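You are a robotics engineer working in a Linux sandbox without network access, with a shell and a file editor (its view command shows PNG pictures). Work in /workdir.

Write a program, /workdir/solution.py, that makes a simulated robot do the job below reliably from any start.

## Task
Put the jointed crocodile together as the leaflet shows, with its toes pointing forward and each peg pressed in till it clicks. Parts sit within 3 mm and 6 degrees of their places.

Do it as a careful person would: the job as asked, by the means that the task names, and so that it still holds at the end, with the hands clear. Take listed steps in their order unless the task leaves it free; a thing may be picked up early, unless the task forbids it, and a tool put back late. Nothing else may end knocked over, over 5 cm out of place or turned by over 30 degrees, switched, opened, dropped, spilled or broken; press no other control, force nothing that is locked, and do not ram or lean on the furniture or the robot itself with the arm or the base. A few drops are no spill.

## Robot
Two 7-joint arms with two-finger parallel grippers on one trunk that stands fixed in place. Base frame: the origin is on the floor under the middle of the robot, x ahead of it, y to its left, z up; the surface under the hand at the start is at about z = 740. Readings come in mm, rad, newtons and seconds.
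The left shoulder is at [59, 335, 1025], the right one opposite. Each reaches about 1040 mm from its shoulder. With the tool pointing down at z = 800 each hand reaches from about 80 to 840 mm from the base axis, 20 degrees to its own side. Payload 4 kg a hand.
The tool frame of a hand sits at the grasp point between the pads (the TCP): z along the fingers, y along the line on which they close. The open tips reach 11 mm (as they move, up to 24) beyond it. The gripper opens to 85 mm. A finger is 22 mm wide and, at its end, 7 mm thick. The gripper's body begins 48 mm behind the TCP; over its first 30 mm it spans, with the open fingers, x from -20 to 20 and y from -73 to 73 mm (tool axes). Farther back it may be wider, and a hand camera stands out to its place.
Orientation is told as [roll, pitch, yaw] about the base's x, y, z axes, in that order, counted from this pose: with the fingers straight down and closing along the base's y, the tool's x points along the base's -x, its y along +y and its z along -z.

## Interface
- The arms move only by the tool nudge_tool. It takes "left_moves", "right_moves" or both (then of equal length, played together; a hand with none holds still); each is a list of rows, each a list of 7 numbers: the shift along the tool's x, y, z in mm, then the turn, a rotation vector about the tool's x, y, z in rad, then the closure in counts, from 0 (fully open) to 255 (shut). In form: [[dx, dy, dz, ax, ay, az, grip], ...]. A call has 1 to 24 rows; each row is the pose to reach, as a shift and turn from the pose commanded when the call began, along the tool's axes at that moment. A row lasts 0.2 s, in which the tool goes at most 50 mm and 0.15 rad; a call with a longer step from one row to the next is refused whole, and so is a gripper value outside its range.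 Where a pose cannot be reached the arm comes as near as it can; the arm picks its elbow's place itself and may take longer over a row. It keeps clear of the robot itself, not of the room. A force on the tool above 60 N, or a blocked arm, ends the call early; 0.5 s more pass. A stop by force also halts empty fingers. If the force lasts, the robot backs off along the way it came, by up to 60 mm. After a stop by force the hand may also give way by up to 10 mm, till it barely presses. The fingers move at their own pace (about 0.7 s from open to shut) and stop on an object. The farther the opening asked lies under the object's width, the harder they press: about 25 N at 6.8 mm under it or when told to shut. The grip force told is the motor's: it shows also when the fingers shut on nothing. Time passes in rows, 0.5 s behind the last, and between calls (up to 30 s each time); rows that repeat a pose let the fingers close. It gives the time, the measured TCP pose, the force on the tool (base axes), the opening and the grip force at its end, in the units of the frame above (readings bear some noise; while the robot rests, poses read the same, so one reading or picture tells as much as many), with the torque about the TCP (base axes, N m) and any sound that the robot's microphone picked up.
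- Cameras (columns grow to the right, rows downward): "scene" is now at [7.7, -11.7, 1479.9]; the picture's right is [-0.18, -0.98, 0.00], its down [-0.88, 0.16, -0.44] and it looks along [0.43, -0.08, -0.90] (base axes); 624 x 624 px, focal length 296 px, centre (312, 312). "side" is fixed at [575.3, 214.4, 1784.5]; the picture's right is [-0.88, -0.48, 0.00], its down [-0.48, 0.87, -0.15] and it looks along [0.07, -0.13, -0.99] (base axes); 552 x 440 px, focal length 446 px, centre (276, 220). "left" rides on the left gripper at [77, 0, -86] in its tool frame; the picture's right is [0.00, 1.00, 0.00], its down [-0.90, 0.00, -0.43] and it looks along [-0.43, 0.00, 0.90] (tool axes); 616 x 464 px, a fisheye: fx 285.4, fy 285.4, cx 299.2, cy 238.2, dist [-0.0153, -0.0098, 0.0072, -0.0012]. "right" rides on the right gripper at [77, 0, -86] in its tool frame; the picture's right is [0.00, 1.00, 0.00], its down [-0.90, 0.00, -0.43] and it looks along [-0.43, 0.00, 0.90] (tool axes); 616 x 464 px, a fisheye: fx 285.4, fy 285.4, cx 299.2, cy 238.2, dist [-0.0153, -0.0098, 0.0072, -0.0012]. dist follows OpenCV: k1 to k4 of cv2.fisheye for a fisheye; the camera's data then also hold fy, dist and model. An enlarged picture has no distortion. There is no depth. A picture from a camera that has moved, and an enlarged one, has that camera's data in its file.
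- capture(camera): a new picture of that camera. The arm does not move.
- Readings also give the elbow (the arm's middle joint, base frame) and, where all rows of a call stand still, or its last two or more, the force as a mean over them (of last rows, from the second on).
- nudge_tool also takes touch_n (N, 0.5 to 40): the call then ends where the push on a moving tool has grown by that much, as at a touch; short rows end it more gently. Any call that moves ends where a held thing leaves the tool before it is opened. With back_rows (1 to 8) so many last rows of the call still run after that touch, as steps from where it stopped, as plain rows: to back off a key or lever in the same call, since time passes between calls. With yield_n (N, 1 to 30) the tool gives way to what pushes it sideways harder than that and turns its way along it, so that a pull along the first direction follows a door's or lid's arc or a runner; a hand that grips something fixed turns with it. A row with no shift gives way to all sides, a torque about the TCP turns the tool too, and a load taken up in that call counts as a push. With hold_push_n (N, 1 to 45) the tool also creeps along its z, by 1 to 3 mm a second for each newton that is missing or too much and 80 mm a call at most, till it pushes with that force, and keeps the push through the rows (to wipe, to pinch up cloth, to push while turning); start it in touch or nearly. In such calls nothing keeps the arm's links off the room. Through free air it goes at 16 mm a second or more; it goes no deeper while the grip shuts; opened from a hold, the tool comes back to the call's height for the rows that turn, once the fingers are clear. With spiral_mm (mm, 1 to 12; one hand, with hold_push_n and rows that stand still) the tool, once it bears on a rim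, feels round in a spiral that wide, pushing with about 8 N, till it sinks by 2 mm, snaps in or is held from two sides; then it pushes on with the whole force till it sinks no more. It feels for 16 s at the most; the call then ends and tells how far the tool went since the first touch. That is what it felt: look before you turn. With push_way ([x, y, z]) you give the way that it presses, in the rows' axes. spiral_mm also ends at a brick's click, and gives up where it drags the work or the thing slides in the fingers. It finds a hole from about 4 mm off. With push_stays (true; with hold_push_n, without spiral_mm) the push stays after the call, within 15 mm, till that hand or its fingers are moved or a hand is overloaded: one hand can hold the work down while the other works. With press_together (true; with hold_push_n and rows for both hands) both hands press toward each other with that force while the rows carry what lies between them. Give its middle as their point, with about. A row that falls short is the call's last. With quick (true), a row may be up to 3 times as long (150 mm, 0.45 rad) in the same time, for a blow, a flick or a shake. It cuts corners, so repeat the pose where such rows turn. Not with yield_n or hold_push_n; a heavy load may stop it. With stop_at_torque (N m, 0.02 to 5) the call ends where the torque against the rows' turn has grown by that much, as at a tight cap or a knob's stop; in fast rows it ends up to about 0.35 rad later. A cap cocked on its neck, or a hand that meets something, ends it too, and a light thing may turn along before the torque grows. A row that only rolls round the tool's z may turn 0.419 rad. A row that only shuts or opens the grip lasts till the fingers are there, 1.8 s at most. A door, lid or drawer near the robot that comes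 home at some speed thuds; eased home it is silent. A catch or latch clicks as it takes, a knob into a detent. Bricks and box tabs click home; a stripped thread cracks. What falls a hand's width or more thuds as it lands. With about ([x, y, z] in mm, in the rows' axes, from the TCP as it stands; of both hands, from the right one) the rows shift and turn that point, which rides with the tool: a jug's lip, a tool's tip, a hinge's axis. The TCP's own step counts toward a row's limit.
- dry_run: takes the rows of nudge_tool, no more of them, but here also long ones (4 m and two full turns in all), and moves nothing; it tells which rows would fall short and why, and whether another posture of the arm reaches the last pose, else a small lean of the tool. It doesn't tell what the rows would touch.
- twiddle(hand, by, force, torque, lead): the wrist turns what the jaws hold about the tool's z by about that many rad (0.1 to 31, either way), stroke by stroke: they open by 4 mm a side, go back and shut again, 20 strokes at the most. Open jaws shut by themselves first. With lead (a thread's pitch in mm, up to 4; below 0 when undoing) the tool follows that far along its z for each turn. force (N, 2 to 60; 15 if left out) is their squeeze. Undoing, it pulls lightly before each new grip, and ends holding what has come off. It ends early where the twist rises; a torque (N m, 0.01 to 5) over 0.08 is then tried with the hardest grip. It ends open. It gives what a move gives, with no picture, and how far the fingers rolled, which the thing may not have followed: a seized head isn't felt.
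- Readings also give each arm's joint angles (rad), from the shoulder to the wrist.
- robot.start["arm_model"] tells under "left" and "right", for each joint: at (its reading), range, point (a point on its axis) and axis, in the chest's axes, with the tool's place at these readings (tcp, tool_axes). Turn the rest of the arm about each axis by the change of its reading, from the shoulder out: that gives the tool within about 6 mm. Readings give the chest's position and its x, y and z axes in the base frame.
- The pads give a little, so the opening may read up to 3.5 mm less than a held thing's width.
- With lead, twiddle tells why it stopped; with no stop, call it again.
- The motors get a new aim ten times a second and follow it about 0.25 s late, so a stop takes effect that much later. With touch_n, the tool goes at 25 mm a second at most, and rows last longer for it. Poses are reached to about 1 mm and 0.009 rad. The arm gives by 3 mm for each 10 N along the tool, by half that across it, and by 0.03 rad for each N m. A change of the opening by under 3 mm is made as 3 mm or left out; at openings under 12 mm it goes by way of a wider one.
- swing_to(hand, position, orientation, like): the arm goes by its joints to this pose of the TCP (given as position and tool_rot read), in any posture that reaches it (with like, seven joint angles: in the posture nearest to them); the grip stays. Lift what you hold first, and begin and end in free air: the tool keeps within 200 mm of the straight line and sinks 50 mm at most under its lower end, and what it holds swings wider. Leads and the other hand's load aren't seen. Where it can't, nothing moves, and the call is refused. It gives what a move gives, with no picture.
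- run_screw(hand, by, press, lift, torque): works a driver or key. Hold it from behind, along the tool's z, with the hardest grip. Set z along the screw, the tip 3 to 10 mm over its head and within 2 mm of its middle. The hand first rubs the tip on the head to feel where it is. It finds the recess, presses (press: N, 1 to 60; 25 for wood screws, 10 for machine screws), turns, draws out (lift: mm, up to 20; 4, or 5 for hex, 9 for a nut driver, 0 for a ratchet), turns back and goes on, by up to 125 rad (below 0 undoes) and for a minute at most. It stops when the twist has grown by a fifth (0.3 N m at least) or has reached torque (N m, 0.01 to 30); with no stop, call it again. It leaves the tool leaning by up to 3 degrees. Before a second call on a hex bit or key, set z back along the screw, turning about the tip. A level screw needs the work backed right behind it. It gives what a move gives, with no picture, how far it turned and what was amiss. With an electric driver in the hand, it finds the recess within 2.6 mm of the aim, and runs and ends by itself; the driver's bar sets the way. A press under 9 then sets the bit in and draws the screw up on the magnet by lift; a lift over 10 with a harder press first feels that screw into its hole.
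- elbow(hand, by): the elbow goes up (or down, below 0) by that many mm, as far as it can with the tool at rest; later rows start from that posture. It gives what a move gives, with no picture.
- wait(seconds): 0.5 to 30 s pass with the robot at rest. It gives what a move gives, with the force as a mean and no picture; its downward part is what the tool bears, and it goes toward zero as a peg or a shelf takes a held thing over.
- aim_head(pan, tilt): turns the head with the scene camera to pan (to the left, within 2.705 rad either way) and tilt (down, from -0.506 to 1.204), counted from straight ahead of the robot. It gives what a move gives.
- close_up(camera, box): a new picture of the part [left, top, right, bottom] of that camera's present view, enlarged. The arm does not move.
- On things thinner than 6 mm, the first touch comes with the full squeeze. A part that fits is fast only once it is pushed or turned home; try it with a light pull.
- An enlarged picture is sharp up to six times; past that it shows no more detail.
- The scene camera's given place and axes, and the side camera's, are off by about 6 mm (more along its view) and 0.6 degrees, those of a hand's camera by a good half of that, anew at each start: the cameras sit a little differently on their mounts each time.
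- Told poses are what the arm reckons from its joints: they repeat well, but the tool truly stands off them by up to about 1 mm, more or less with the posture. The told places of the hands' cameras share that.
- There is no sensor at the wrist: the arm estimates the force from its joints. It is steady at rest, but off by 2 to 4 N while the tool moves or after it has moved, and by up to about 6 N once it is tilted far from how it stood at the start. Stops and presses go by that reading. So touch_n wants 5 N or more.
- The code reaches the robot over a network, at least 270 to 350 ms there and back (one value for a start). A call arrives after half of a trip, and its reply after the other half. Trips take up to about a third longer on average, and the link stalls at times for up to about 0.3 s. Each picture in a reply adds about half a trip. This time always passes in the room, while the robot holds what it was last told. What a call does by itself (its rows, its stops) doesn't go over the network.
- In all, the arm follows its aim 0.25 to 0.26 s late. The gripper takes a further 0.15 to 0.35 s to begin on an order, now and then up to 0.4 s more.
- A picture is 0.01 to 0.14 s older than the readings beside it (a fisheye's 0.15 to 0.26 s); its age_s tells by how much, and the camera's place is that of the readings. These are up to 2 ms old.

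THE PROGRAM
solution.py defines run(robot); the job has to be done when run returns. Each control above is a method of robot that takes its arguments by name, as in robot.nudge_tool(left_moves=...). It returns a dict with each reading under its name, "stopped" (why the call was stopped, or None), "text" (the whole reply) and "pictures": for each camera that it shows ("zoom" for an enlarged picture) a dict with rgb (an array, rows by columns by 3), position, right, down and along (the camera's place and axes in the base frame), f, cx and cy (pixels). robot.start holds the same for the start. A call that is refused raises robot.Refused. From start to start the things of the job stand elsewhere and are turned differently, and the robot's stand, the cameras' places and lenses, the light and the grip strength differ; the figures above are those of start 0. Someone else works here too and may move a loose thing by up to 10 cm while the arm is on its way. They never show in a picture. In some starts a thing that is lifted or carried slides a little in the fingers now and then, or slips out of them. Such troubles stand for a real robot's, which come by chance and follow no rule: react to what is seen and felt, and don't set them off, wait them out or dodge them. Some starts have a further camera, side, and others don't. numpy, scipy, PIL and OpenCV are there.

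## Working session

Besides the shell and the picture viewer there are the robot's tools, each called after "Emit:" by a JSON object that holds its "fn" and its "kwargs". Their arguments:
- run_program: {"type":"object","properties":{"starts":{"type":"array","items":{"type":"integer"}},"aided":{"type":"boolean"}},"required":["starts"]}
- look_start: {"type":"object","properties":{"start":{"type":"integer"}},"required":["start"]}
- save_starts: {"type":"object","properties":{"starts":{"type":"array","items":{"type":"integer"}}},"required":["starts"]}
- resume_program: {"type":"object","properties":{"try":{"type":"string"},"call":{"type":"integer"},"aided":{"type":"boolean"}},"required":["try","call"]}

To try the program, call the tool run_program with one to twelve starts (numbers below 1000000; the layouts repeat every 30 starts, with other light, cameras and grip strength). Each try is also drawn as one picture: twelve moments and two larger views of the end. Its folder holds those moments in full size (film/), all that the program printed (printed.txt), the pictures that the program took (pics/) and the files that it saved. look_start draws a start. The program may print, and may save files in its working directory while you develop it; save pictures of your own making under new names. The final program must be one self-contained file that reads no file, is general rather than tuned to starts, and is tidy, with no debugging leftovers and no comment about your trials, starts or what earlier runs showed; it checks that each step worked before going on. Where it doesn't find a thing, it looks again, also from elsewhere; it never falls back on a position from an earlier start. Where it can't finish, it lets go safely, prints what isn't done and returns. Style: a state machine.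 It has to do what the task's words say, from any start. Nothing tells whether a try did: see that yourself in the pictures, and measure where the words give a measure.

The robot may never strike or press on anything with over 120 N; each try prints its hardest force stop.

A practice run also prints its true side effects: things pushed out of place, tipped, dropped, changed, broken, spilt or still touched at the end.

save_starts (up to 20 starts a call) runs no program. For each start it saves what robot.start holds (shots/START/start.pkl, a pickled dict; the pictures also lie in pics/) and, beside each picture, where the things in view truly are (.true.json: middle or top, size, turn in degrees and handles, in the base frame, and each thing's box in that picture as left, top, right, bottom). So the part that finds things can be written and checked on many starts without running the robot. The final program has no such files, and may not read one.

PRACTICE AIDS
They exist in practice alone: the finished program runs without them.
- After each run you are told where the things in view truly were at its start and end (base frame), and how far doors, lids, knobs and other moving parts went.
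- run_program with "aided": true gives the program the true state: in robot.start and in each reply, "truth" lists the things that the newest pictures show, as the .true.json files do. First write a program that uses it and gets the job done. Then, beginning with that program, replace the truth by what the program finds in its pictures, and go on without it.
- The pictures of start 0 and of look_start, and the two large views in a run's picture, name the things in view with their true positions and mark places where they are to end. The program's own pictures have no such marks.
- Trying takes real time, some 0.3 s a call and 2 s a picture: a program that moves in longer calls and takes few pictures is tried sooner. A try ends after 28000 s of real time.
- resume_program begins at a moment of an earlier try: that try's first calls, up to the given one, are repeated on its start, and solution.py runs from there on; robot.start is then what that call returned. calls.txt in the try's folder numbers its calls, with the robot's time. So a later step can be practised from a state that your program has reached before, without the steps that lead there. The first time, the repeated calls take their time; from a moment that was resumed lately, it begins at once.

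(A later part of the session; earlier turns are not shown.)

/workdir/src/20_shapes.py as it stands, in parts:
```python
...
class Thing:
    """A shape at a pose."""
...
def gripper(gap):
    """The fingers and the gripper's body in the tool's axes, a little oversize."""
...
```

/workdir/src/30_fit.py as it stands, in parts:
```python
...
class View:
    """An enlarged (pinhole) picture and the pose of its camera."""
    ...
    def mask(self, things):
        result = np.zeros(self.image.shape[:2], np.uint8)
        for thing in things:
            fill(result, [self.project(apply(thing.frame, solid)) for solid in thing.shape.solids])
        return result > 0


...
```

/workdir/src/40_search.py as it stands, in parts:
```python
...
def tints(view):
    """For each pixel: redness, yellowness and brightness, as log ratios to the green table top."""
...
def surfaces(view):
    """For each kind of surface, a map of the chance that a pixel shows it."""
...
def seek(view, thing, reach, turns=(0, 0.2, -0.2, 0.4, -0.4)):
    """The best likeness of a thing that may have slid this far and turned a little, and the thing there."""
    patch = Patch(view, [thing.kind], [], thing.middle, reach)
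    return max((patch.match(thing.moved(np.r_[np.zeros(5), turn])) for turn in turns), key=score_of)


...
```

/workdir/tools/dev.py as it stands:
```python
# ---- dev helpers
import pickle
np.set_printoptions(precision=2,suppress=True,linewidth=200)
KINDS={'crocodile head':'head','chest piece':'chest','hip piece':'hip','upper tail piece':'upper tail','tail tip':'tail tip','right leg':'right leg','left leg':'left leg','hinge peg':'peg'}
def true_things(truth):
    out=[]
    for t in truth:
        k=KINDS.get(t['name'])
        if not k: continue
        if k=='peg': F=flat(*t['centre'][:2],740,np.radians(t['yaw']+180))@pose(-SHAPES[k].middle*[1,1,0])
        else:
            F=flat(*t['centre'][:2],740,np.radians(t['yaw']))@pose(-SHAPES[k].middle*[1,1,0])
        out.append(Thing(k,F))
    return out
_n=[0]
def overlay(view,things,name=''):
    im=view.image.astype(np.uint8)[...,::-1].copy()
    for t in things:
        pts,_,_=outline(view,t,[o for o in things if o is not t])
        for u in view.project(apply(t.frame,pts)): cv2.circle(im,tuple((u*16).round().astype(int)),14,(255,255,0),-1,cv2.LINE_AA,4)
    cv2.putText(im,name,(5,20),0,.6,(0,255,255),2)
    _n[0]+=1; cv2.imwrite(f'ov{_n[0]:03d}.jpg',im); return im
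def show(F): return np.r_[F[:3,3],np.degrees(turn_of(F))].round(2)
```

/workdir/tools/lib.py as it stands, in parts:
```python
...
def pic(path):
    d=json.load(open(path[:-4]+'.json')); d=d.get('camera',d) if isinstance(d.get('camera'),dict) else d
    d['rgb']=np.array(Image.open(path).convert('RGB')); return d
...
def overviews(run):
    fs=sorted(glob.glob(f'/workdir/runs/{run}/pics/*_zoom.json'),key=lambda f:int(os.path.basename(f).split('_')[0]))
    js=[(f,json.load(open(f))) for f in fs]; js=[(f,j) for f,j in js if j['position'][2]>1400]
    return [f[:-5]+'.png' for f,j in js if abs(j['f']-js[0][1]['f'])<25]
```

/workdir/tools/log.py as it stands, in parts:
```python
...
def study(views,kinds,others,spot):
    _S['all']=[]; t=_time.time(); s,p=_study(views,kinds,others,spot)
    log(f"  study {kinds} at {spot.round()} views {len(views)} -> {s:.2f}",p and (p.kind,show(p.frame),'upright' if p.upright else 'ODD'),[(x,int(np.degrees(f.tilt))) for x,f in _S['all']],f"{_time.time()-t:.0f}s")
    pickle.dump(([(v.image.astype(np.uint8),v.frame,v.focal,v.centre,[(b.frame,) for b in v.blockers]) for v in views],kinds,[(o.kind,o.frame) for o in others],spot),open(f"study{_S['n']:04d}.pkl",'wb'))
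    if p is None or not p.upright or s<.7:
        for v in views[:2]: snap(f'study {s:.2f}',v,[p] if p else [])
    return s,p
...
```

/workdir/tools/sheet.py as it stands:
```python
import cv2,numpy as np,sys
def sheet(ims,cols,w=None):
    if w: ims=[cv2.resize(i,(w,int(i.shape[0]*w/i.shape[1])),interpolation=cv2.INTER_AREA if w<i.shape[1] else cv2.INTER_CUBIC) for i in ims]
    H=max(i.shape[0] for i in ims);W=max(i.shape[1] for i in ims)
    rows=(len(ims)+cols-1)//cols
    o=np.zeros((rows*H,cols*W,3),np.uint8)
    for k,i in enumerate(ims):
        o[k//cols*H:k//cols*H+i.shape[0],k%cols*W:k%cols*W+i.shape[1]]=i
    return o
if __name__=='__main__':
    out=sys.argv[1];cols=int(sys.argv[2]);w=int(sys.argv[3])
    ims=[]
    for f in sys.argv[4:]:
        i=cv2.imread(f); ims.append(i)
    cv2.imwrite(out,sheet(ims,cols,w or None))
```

Emit:
{"fn": "run_program", "kwargs": {"starts": [11,14,27,19]}}

```text
start 11: the program ran to its end; ended at 1574 s after 857 calls; force stops 0; side effects: none; picture: runs/025_start11/film.png
truly, at the start (base frame, mm): crocodile head middle [634.0, 215.0, 752.0], turned -100.0 degrees; chest piece middle [616.0, 2.0, 752.0], turned 92.0 degrees; hip piece middle [549.0, 123.0, 752.0], turned -92.0 degrees; upper tail piece middle [480.0, 236.0, 752.0], turned -9.0 degrees; tail tip middle [412.0, -44.0, 752.0], turned -50.0 degrees; right leg middle [755.0, 59.0, 750.0], turned -41.0 degrees; left leg middle [684.0, -130.0, 750.0], turned -135.0 degrees; right leg middle [479.0, 66.0, 750.0], turned -144.0 degrees; left leg middle [861.0, 75.0, 750.0], turned -135.0 degrees; hinge peg middle [614.0, -143.0, 746.0], turned -93.0 degrees; hinge peg middle [509.0, -145.0, 746.0], turned -160.0 degrees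; hinge peg middle [444.0, 6.0, 746.0], turned -168.0 degrees; hinge peg middle [394.0, 134.0, 746.0], turned -112.0 degrees
truly, at the end (base frame, mm): crocodile head middle [597.0, -48.0, 752.0], turned 180.0 degrees; chest piece middle [527.0, -48.0, 752.0], turned -180.0 degrees; hip piece middle [472.0, -48.0, 752.0], turned 179.0 degrees; upper tail piece middle [419.0, -48.0, 752.0], turned -179.0 degrees; tail tip middle [353.0, -48.0, 752.0], turned 179.0 degrees; right leg middle [475.0, -94.0, 750.0], turned 178.0 degrees; left leg middle [528.0, -3.0, 750.0], turned -179.0 degrees; right leg middle [528.0, -94.0, 750.0], turned -180.0 degrees; left leg middle [476.0, -2.0, 750.0], turned -179.0 degrees; hinge peg middle [394.0, -48.0, 760.0], turned 175.0 degrees; hinge peg middle [444.0, -47.0, 760.0], turned 152.0 degrees; hinge peg middle [499.0, -48.0, 760.0], turned 162.0 degrees; hinge peg middle [555.0, -48.0, 760.0], turned 175.0 degrees
truly, parts that move: light switch rocker turns from -7 (shut) to 7 (open) degrees: 7 at the start, 7 to 7 on the way, 7 at the end
PICK: the hip isn't where it was
EXAMINE: the left leg can't be found
EXAMINE: the left leg can't be found
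EXAMINE: the left leg can't be found
The crocodile is put together.

start 14: the program ran to its end; ended at 1473 s after 801 calls; force stops 0; side effects: none; picture: runs/025_start14/film.png
truly, at the start (base frame, mm): crocodile head middle [719.0, -40.0, 752.0], turned 1.0 degrees; chest piece middle [431.0, 79.0, 752.0], turned -27.0 degrees; hip piece middle [562.0, 170.0, 752.0], turned -173.0 degrees; upper tail piece middle [804.0, 42.0, 752.0], turned -173.0 degrees; tail tip middle [615.0, -101.0, 752.0], turned 148.0 degrees; right leg middle [539.0, -18.0, 750.0], turned 13.0 degrees; left leg middle [661.0, 220.0, 750.0], turned -176.0 degrees; right leg middle [583.0, -268.0, 750.0], turned -18.0 degrees; left leg middle [658.0, 89.0, 750.0], turned 119.0 degrees; hinge peg middle [456.0, -20.0, 746.0], turned -19.0 degrees; hinge peg middle [557.0, 65.0, 746.0], turned 154.0 degrees; hinge peg middle [566.0, -184.0, 746.0], turned -108.0 degrees; hinge peg middle [666.0, -215.0, 746.0], turned 29.0 degrees; jointed crocodile leaflet middle [880.0, -202.0, 873.0], turned -131.0 degrees
truly, at the end (base frame, mm): crocodile head middle [630.0, -7.0, 752.0], turned -165.0 degrees; chest piece middle [563.0, -25.0, 752.0], turned -164.0 degrees; hip piece middle [509.0, -40.0, 752.0], turned -164.0 degrees; upper tail piece middle [458.0, -55.0, 752.0], turned -164.0 degrees; tail tip middle [394.0, -73.0, 752.0], turned -165.0 degrees; right leg middle [576.0, -69.0, 750.0], turned -164.0 degrees; left leg middle [551.0, 18.0, 750.0], turned -165.0 degrees; right leg middle [525.0, -82.0, 750.0], turned -165.0 degrees; left leg middle [500.0, 4.0, 750.0], turned -163.0 degrees; hinge peg middle [589.0, -18.0, 760.0], turned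 170.0 degrees; hinge peg middle [536.0, -33.0, 760.0], turned 171.0 degrees; hinge peg middle [482.0, -48.0, 760.0], turned -180.0 degrees; hinge peg middle [434.0, -62.0, 760.0], turned -153.0 degrees
FETCH: the right hand shut to 21 mm, not to 34
The crocodile is put together.

start 27: the program ran to its end; ended at 1206 s after 631 calls; force stops 0; side effects: none; picture: runs/025_start27/film.png
truly, at the start (base frame, mm): crocodile head middle [639.0, 119.0, 752.0], turned -46.0 degrees; chest piece middle [498.0, 88.0, 752.0], turned -140.0 degrees; hip piece middle [455.0, -13.0, 752.0], turned 121.0 degrees; upper tail piece middle [603.0, 240.0, 752.0], turned -116.0 degrees; tail tip middle [352.0, 21.0, 752.0], turned -110.0 degrees; right leg middle [722.0, 43.0, 750.0], turned -143.0 degrees; left leg middle [687.0, -23.0, 750.0], turned 57.0 degrees; right leg middle [643.0, -100.0, 750.0], turned -136.0 degrees; left leg middle [559.0, -201.0, 750.0], turned -180.0 degrees; hinge peg middle [381.0, 151.0, 746.0], turned -175.0 degrees; hinge peg middle [572.0, -109.0, 746.0], turned 70.0 degrees; hinge peg middle [523.0, -130.0, 746.0], turned -12.0 degrees; hinge peg middle [604.0, 2.0, 746.0], turned -73.0 degrees; jointed crocodile leaflet middle [808.0, -210.0, 873.0], turned -142.0 degrees
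truly, at the end (base frame, mm): crocodile head middle [578.0, 69.0, 752.0], turned -150.0 degrees; chest piece middle [517.0, 33.0, 752.0], turned -149.0 degrees; hip piece middle [469.0, 4.0, 752.0], turned -149.0 degrees; upper tail piece middle [424.0, -23.0, 752.0], turned -151.0 degrees; tail tip middle [367.0, -56.0, 752.0], turned -149.0 degrees; right leg middle [496.0, -33.0, 750.0], turned -151.0 degrees; left leg middle [449.0, 45.0, 750.0], turned -147.0 degrees; right leg middle [540.0, -5.0, 750.0], turned -150.0 degrees; left leg middle [494.0, 72.0, 750.0], turned -149.0 degrees; hinge peg middle [541.0, 47.0, 760.0], turned -140.0 degrees; hinge peg middle [445.0, -10.0, 760.0], turned -154.0 degrees; hinge peg middle [493.0, 19.0, 760.0], turned -153.0 degrees; hinge peg middle [402.0, -35.0, 760.0], turned -156.0 degrees
The crocodile is put together.

start 19: the program ran to its end; ended at 2029 s after 889 calls; force stops 0; side effects: cr rump is still touched; picture: runs/025_start19/film.png
truly, at the start (base frame, mm): crocodile head middle [550.0, 185.0, 752.0], turned 167.0 degrees; chest piece middle [320.0, -32.0, 752.0], turned -50.0 degrees; hip piece middle [557.0, -40.0, 752.0], turned 122.0 degrees; upper tail piece middle [300.0, 87.0, 752.0], turned 68.0 degrees; tail tip middle [422.0, -107.0, 752.0], turned 62.0 degrees; right leg middle [382.0, 197.0, 750.0], turned 152.0 degrees; left leg middle [520.0, -143.0, 750.0], turned -64.0 degrees; right leg middle [402.0, 67.0, 750.0], turned 27.0 degrees; left leg middle [496.0, 68.0, 750.0], turned -80.0 degrees; hinge peg middle [567.0, 96.0, 746.0], turned -167.0 degrees; hinge peg middle [443.0, -201.0, 746.0], turned 23.0 degrees; hinge peg middle [303.0,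 -236.0, 746.0], turned 165.0 degrees; hinge peg middle [381.0, -191.0, 746.0], turned 9.0 degrees; jointed crocodile leaflet middle [732.0, -33.0, 873.0], turned -92.0 degrees
truly, at the end (base frame, mm): crocodile head middle [464.0, 42.0, 752.0], turned 120.0 degrees; chest piece middle [428.0, 103.0, 752.0], turned 121.0 degrees; hip piece middle [400.0, 150.0, 752.0], turned 119.0 degrees; upper tail piece middle [182.0, 24.0, 748.0], turned -180.0 degrees; tail tip middle [422.0, -107.0, 752.0], turned 62.0 degrees; right leg middle [455.0, 281.0, 750.0], turned 167.0 degrees; left leg middle [520.0, -143.0, 750.0], turned -64.0 degrees; right leg middle [399.0, 2.0, 750.0], turned 8.0 degrees; left leg middle [546.0, 276.0, 750.0], turned -79.0 degrees; hinge peg middle [567.0, 96.0, 746.0], turned -167.0 degrees; hinge peg middle [443.0, -201.0, 746.0], turned 23.0 degrees; hinge peg middle [303.0, -236.0, 746.0], turned 165.0 degrees; hinge peg middle [442.0, 79.0, 760.0], turned -64.0 degrees; pierced panel middle [531.0, 660.0, 797.0], turned -90.0 degrees; top frame middle [599.0, 515.0, 747.0], turned -87.0 degrees; pierced panel middle [583.0, 660.0, 797.0], turned -90.0 degrees
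truly, parts that move: light switch rocker turns from -7 (shut) to 7 (open) degrees: 7 at the start, 7 to 7 on the way, 7 at the end
MAKE_ROOM: the right leg has slipped out of the fingers
MAKE_ROOM: the upper tail has slipped out of the fingers
EXAMINE: the upper tail can't be found
EXAMINE: the upper tail can't be found
EXAMINE: the upper tail can't be found
EXAMINE: the upper tail can't be found
EXAMINE: the upper tail can't be found
EXAMINE: the upper tail can't be found
EXAMINE: the upper tail can't be found
EXAMINE: the upper tail can't be found
EXAMINE: the upper tail can't be found
Not done: 1 x upper tail to fit, 1 x tail tip to fit, 2 x right leg to fit, 2 x left leg to fit, 3 x peg to fit, the crocodile to straighten and check
```

```bash
cd /workdir; grep -v -E "measure.*True|squeeze" runs/025_start19/log.txt | cut -c1-200 | grep -n "" | sed -n '8,200p' | grep -B14 -A8 -E "slipped" | cut -c1-190
```

```text
10:[  54    106]    picture 1
11:[  55    106]    measure right leg False s=[0.0, 0.01] d=[0. 0. 0.]
12:[  55    106]    picture 2
13:[  55    106]   forget right leg [404.  71. 750.] True
14:[  64    128]   scene fix [ 0.81  0.15  9.21 -0.13  0.15  0.17] [0.4 0.5 1.  0.5 1.  0.9 1.1 0.5]
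15:[  64    128]   missing {'right leg': 1}
16:[  64    128] SURVEY (real 88)
17:[  66    132] EXAMINE (real 91)
18:[  73    147]   study ['right leg'] at [400.   4. 750.] views 3 -> 0.89 ('right leg', array([405.79, -24.22, 740.  ,   0.  ,   0.  ,   7.75]), 'upright') [(0.98, 0), (0.98, 0), (0.56, 9),
19:[  73    147] MAKE_ROOM (real 108)
20:[  73    147]   pick left right leg w 32 lean 0 effort 0.5 at [394.38 221.46 740.03  -0.     0.01 152.46] stretch 356 crowd 0.0
21:[  81    174]    feel left [ -0.  -0. -27.] 6N left 0.4
22:[  83    175]   forget right leg [383. 196. 750.] True
23:[  84    177]   set_down at [462.14 300.3  740.1   -0.35  -0.   153.09] lean 0
24:[  89    186] HITCH the right leg has slipped out of the fingers
25:[  89    186]    picture 3
26:[  89    186] RECOVER (real 134)
27:[  92    193] SURVEY (real 138)
28:[  93    193] EXAMINE (real 139)
29:[ 101    208]   study ['right leg'] at [454. 279. 750.] views 3 -> 0.75 ('right leg', array([460.43, 308.05, 740.  ,   0.  ,   0.  , 166.78]), 'upright') [(0.75, 0), (0.39, 30), (0.39, 17
30:[ 101    208] MAKE_ROOM (real 158)
31:[ 101    208]   pick left left leg w 39 lean -0 effort 0.7 at [521.95  70.64 740.03  -0.01   0.01 -80.24] stretch 512 crowd 0.0
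32:[ 108    227]    feel left [ -0.   -0.  -26.4] 6N left -0.5
--
82:[ 252    515] JOIN (real 451)
83:[ 254    518]    load hip s=0.88 d=[ 0.17  0.01 -0.26 -0.04  0.03  0.06]
84:[ 258    527]    feel right [ -0.   -0.  -32.8] 6N left 5.9 load z -0.3
85:[ 260    528]    load hip s=0.88 d=[-0.02  0.03 -0.2  -0.04 -0.02 -0.02]
86:[ 262    533]    feel right [  7.3 -13.5  -0. ] 6N left 0.5 load z 0.6
87:[ 263    533]    load hip s=0.83 d=[-0.01 -0.   -0.13 -0.01 -0.03 -0.07]
88:[ 268    538] SURVEY (real 478)
89:[ 270    546]    swing_to right
90:[ 271    546] MAKE_ROOM (real 484)
91:[ 271    546]   pick right upper tail w 72 lean -0 effort 1.2 at [290.26  64.5  740.    -0.     0.    67.6 ] stretch 488 crowd 0.0
92:[ 276    560]    feel right [ -0.   -0.  -26.7] 6N left 0.1
93:[ 278    563]   forget upper tail [300.  89. 752.] True
94:[ 279    565]   set_down at [282.41  28.94 740.06  -0.05  -0.21  67.34] lean 0
95:[ 281    568]    ! nudge_tool stopped in row 1 (right hand): the held thing left the tool; the commanded pose is now the []
96:[ 281    568] HITCH the upper tail has slipped out of the fingers
97:[ 281    568]    picture 4
98:[ 281    568] RECOVER (real 499)
99:[ 283    573] SURVEY (real 502)
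100:[ 284    573] EXAMINE (real 503)
101:[ 292    590]   study ['upper tail'] at [191.  14. 750.] views 3 -> 0.42 ('upper tail', array([210.93,   7.16, 740.  ,   0.  ,   0.  , 164.01]), 'upright') [(0.67, 161), (0.35, 3), (0.33
102:[ 292    590]    picture 5
103:[ 292    590]    picture 6
104:[ 305    622]   study ['upper tail'] at [ 477. -283.  750.] views 3 -> 0.29 ('upper tail', array([ 517.61, -289.35,  764.31,   12.22,  179.06,   -1.9 ]), 'ODD') [(0.34, 73), (0.28, 178),
```

View /workdir/runs/025_start19/film.png

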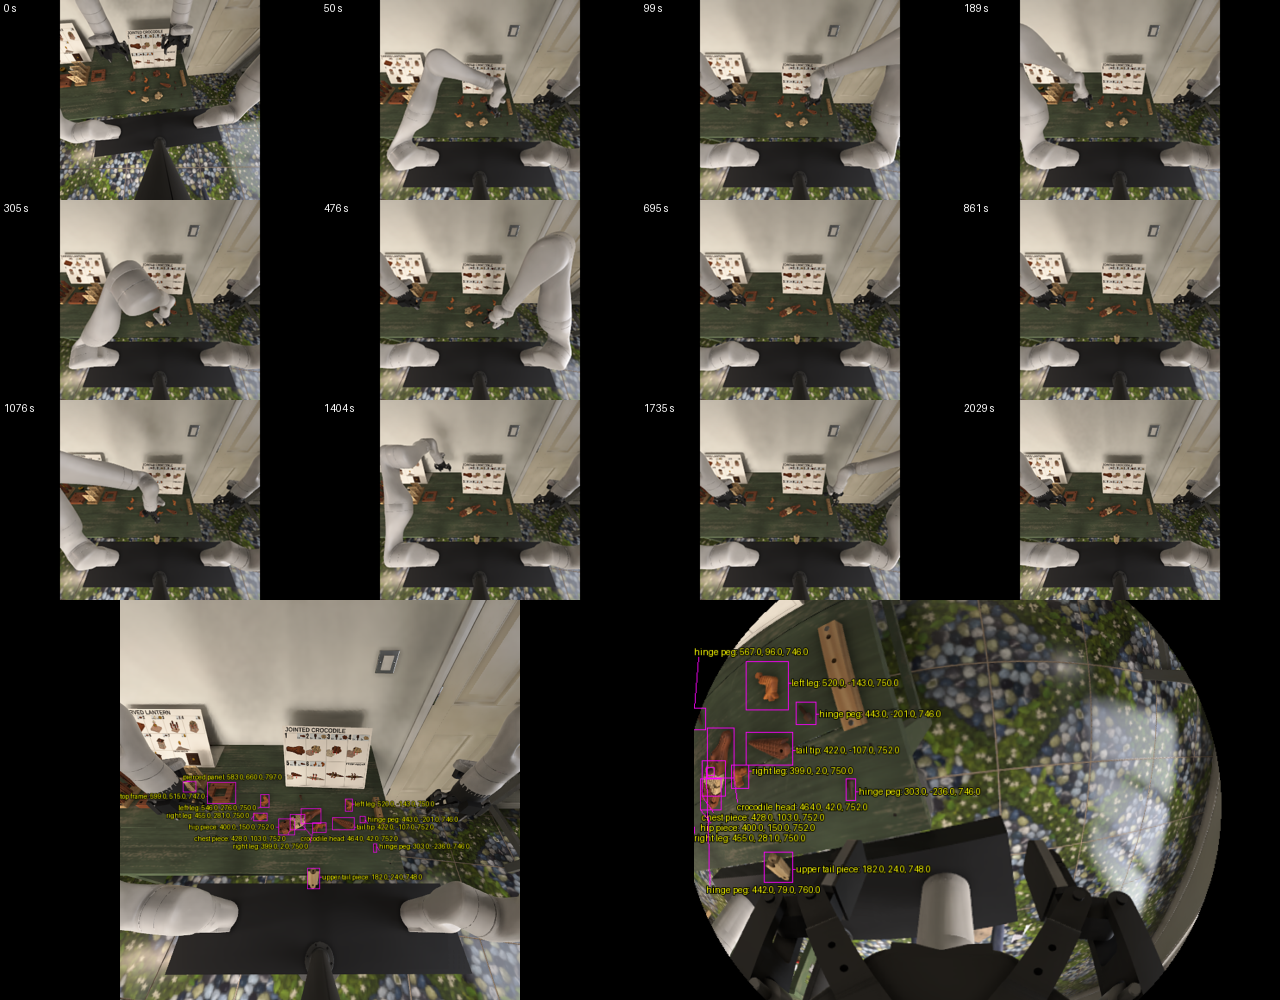

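```bash
cd /workdir; grep -v -E "measure.*True|squeeze|feel" runs/025_start11/log.txt | cut -c1-250 | grep -B12 -A1 -E "HITCH the left leg" | sed 's/array//g' | head -50; grep -E "study" runs/025_start11/log.txt | tail -2 | cut -c1-250; echo; grep -v -E "measure.*True" runs/025_start14/log.txt | cut -c1-200 | grep -B6 -A8 HITCH
```

```text
[ 585   1090]    swing_to left
[ 586   1090] PICK (real 953)
[ 586   1090] FETCH (real 953)
[ 586   1090]   pick right left leg w 39 lean -18 effort 1.6 at [ 700.32 -150.37  740.02   -0.01    0.01 -135.01] stretch 588 crowd 0.0
[ 596   1112]   forget left leg [ 683. -131.  750.] True
[ 597   1114]   set_down at [ 484.88   31.82  739.99   -0.15    0.07 -135.69] lean -18
[ 605   1129] SURVEY (real 979)
[ 608   1137]   forget left leg [469.  52. 750.] True
[ 608   1137] EXAMINE (real 983)
[ 618   1154]   study ['left leg'] at [470.  52. 750.] views 3 -> 0.56 ('left leg', ([ 485.79,   32.49,  740.  ,   -0.  ,   -0.  , -135.05]), 'upright') [(0.77, 1), (0.25, 68), (0.77, 0), (0.21, 98), (0.18, 112), (0.29, 115), (0.28, 61), (0.32, 
[ 618   1154]    picture 5
[ 618   1154]    picture 6
[ 659   1228] HITCH the left leg can't be found
[ 659   1228]    picture 7
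[ 659   1228] RECOVER (real 1051)
[ 661   1234] SURVEY (real 1054)
[ 662   1234] EXAMINE (real 1055)
[ 671   1250]   study ['left leg'] at [470.  52. 750.] views 3 -> 0.49 ('left leg', ([ 486.  ,   32.41,  740.  ,   -0.  ,   -0.  , -135.03]), 'upright') [(0.65, 1), (0.64, 1), (0.3, 107), (0.24, 71), (0.27, 80), (0.29, 107), (0.29, 88), (0.23, 9
[ 671   1250]    picture 8
[ 671   1250]    picture 9
[ 704   1312]    swing_to right
[ 712   1324] HITCH the left leg can't be found
[ 712   1324]    picture 10
[ 712   1324] RECOVER (real 1117)
[ 714   1330] SURVEY (real 1119)
[ 715   1330] EXAMINE (real 1120)
[ 724   1347]   study ['left leg'] at [469.  52. 750.] views 3 -> 0.54 ('left leg', ([ 485.62,   32.57,  740.  ,   -0.  ,   -0.  , -135.08]), 'upright') [(0.77, 0), (0.75, 0), (0.23, 78), (0.25, 73), (0.27, 106), (0.22, 115), (0.23, 97)] 6s
[ 724   1347]    picture 11
[ 724   1347]    picture 12
[ 764   1416] HITCH the left leg can't be found
[ 764   1416]    picture 13
[ 724   1347]   study ['left leg'] at [469.  52. 750.] views 3 -> 0.54 ('left leg', array([ 485.62,   32.57,  740.  ,   -0.  ,   -0.  , -135.08]), 'upright') [(0.77, 0), (0.75, 0), (0.23, 78), (0.25, 73), (0.27, 106), (0.22, 115), (0.23, 97)] 6s
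[ 776   1437]   study ['left leg'] at [469.  52. 750.] views 3 -> 0.60 ('left leg', array([ 486.07,   32.5 ,  740.  ,   -0.  ,   -0.  , -135.11]), 'upright') [(0.78, 1), (0.78, 1), (0.79, 0), (0.36, 168), (0.3, 169), (0.32, 96), (0.27, 124), (0.25, 9

[ 468    876] SURVEY (real 784)
[ 470    881] PICK (real 787)
[ 470    881] FETCH (real 787)
[ 470    881]   pick right peg w 34 lean -18 effort 2.1 at [ 661.37 -215.02  740.     -0.     -0.   -150.61] stretch 570 crowd 0.0
[ 477    898]    feel right [ -0.  -0. -27.] 6N left -0.2
[ 478    899]   forget peg [ 665. -214.  746.] True
[ 478    899] HITCH the right hand shut to 21 mm, not to 34
[ 478    899]    picture 1
[ 478    899] RECOVER (real 798)
[ 482    909] SURVEY (real 805)
[ 483    909] EXAMINE (real 805)
[ 492    930]   study ['peg'] at [ 664. -210.  750.] views 3 -> 0.88 ('peg', array([ 667.41, -212.23,  740.  ,   -0.  ,   -0.  , -161.55]), 'upright') [(0.95, 0), (0.57, 20), (0.45, 78), (0.53, 60), (
[ 492    930] PICK (real 821)
[ 492    930] FETCH (real 821)
[ 492    930]   pick right peg w 16 lean -35 effort 3.3 at [ 667.41 -212.23  740.     -0.     -0.   -161.55] stretch 444 crowd 0.0
```

```bash
cd /workdir; python3 tools/sheet.py view/a.png 3 500 runs/025_start11/ov005.jpg runs/025_start11/ov006.jpg runs/025_start11/ov007.jpg runs/025_start19/ov005.jpg runs/025_start19/ov006.jpg runs/025_start14/ov001.jpg
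```

```text
(no output)
```

View /workdir/view/a.png

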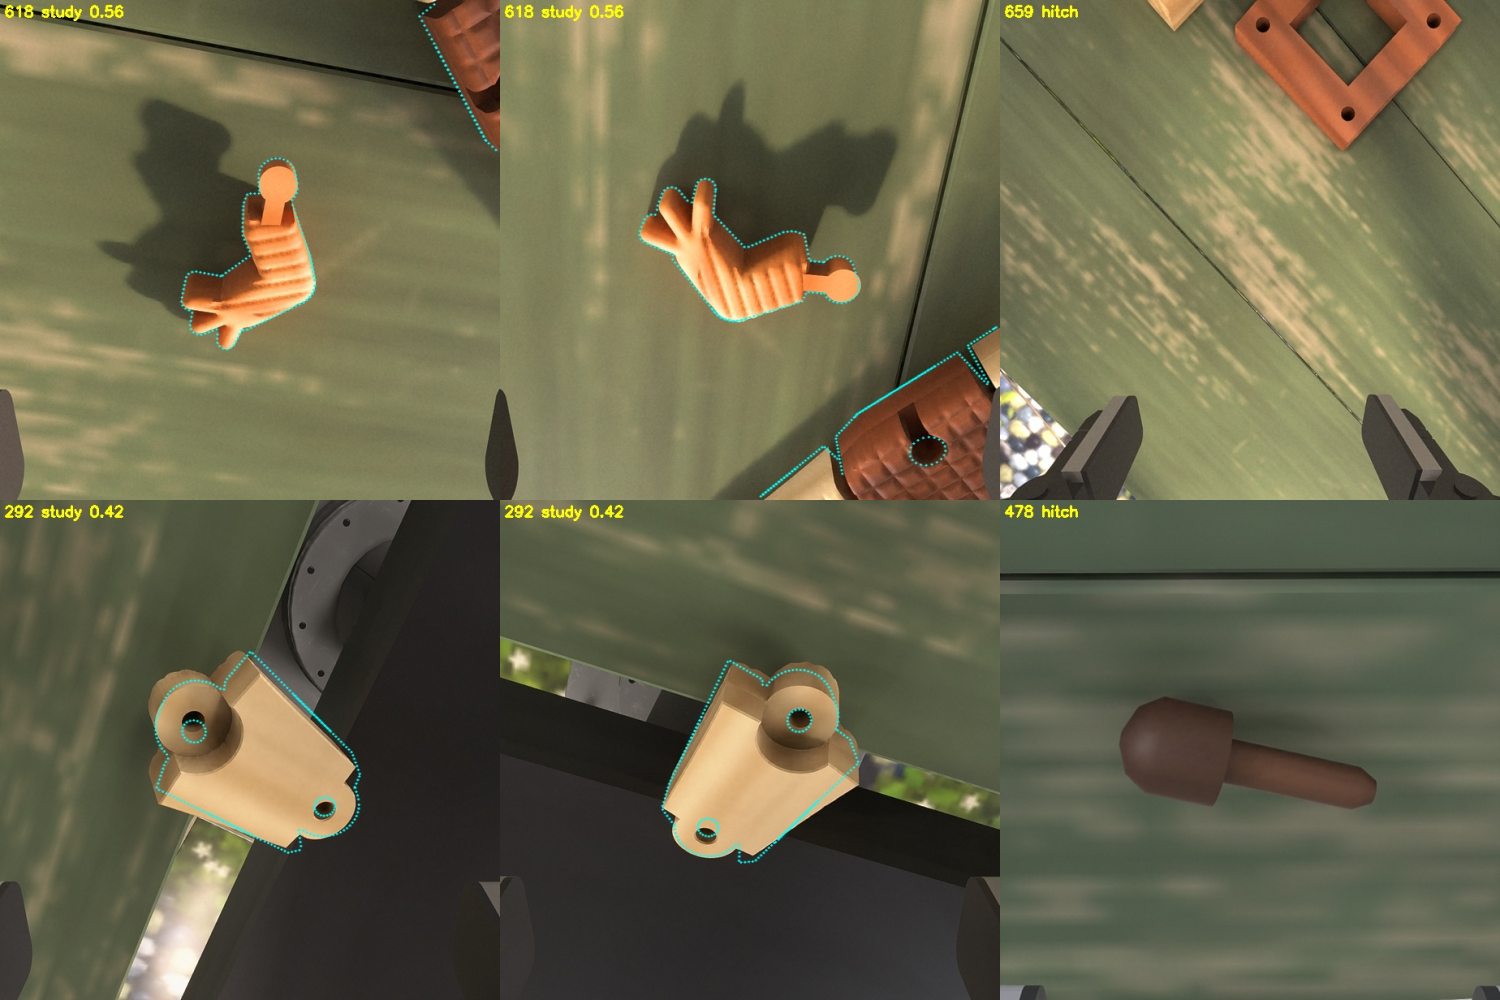

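```bash
cd /workdir; cat >> tools/lib.py <<'EOF'
def load_study(f):
    vs,kinds,others,spot=pickle.load(open(f,'rb')); V=[]
    for im,F,fo,c,bl in vs: V.append(View(dict(rgb=im,f=fo,cx=c[0]+.5,cy=c[1]+.5),F,[Thing('gripper',b[0],gripper(85)) for b in bl]))
    return V,kinds,[Thing(*o) for o in others],spot
EOF
cat > tools/t13.py <<'EOF'
exec(open('/workdir/tools/lib.py').read())
V,kinds,others,spot=load_study('runs/025_start11/study0618.pkl')
s,p=study(V,kinds,others,spot); print(s)
for v in V:
    m=cv2.erode(v.mask([p]).astype(np.uint8),np.ones((9,9)))>0; S=surfaces(v); T=tints(v)
    print({k:round(float(x[m].mean()),2) for k,x in S.items()})
    for lo,hi in((0,150),(150,200),(200,230),(230,245),(245,256)):
        k=m&(v.image[...,0]>=lo)&(v.image[...,0]<hi)
        if k.sum(): print('  ',lo,k.sum(),np.median(v.image[k],0),np.median(T[k],0),S['orange'][k].mean().round(2))
EOF
python3 tools/t13.py
```

```text
0.5629032348127232
{'table': 0.0, 'other': 0.08, 'tan': 0.27, 'dark': 0.04, 'red': 0.04, 'orange': 0.57}
   0 3482 [107.  55.  27.] [ 0.58  0.24 -0.71] 0.5
   150 1156 [175.  85.  37.] [ 0.63  0.37 -0.28] 0.82
   200 1003 [218. 113.  50.] [ 0.6   0.37 -0.04] 0.96
   230 1263 [238. 132.  62.] [0.54 0.32 0.09] 0.95
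   245 8846 [254. 170. 101.] [0.38 0.15 0.31] 0.47
{'table': 0.0, 'other': 0.09, 'tan': 0.32, 'dark': 0.02, 'red': 0.02, 'orange': 0.53}
   0 4061 [113.  57.  27.] [ 0.59  0.31 -0.71] 0.54
   150 2198 [173.  88.  39.] [ 0.58  0.38 -0.31] 0.87
   200 1120 [215. 113.  51.] [ 0.58  0.39 -0.08] 0.95
   230 1034 [238. 129.  59.] [0.55 0.36 0.04] 0.93
   245 9779 [255. 178. 109.] [0.34 0.13 0.32] 0.36
{'table': 0.02, 'other': 0.03, 'tan': 0.69, 'dark': 0.0, 'red': 0.01, 'orange': 0.25}
   0 219 [126.  66.  37.] [ 0.56  0.16 -0.66] 0.28
   150 255 [178.  86.  39.] [ 0.61  0.33 -0.37] 0.82
   200 277 [218. 110.  47.] [ 0.59  0.38 -0.16] 0.93
   230 376 [240.  129.5  59. ] [ 0.53  0.34 -0.02] 0.82
   245 16145 [255. 196. 118.] [0.25 0.13 0.33] 0.21
```

```bash
cd /workdir; cat > tools/t14.py <<'EOF'
exec(open('/workdir/tools/lib.py').read())
for run in sorted(glob.glob('runs/025_*')):
    run=os.path.basename(run); O=overviews(run); S=sorted(glob.glob(f'runs/{run}/state*.pkl')); D={}; L={}
    for o,s in list(zip(O,S))[1:]:
        st=pickle.load(open(s,'rb')); v=View(pic(o),st['cam']); parts=[Thing(*p) for p in st['parts']]; T=tints(v)
        for i,p in enumerate(parts):
            if i in st['pieces'][1:]+st['pegs']+[l for _,l in st['legs']]: continue
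            m=cv2.erode(v.mask([p]).astype(np.uint8),np.ones((3,3)))>0; m&=~v.mask([q for q in parts if q is not p])
            D.setdefault(p.shape.wood,[]).append(np.c_[v.image[m],T[m]]); L.setdefault(p.shape.wood,[]).append(seek(v,p,3,[0])[0])
    for w,d in D.items():
        d=np.vstack(d); out=''
        for lo,hi in((215,240),(240,256)):
            k=(d[:,0]>=lo)&(d[:,0]<hi)
            if k.mean()>.02: out+=f' |{lo} {k.mean():.2f} t0 {np.percentile(d[k,3],[5,50,95])} t1 {np.percentile(d[k,4],[5,50,95])}'
        print(run[4:],w,'like',np.percentile(L[w],[0,10,50]),out)
EOF
python3 tools/t14.py
```

```text
start11 orange like [0.47 0.52 0.66]  |215 0.25 t0 [0.39 0.51 0.59] t1 [0.17 0.29 0.36] |240 0.33 t0 [0.31 0.46 0.55] t1 [0.09 0.24 0.32]
start11 dark like [0.46 0.5  0.53] 
start11 tan like [0.66 0.66 0.67]  |215 0.17 t0 [0.06 0.11 0.23] t1 [-0.15 -0.06  0.03] |240 0.49 t0 [0.03 0.07 0.15] t1 [-0.23 -0.11 -0.01]
start11 red like [0.42 0.44 0.51]  |215 0.16 t0 [0.5  0.59 0.62] t1 [0.09 0.16 0.21] |240 0.05 t0 [0.5  0.55 0.59] t1 [0.08 0.13 0.17]
start14 orange like [0.67 0.68 0.75]  |215 0.08 t0 [0.51 0.55 0.58] t1 [0.25 0.31 0.36]
start14 red like [0.46 0.46 0.65] 
start14 dark like [0.39 0.47 0.49] 
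start14 tan like [0.66 0.73 0.74]  |215 0.20 t0 [0.21 0.23 0.25] t1 [0.01 0.03 0.06] |240 0.13 t0 [0.18 0.22 0.24] t1 [-0.    0.02  0.05]
start19 red like [0.62 0.63 0.7 ] 
start19 orange like [0.64 0.65 0.69] 
start19 dark like [0.48 0.51 0.57] 
start19 tan like [0.58 0.59 0.6 ]  |215 0.10 t0 [0.22 0.23 0.25] t1 [-0.01  0.02  0.04]
start27 orange like [0.7  0.72 0.73] 
start27 dark like [0.37 0.4  0.47] 
start27 tan like [0.71 0.72 0.77] 
start27 red like [0.5  0.5  0.68] 
```

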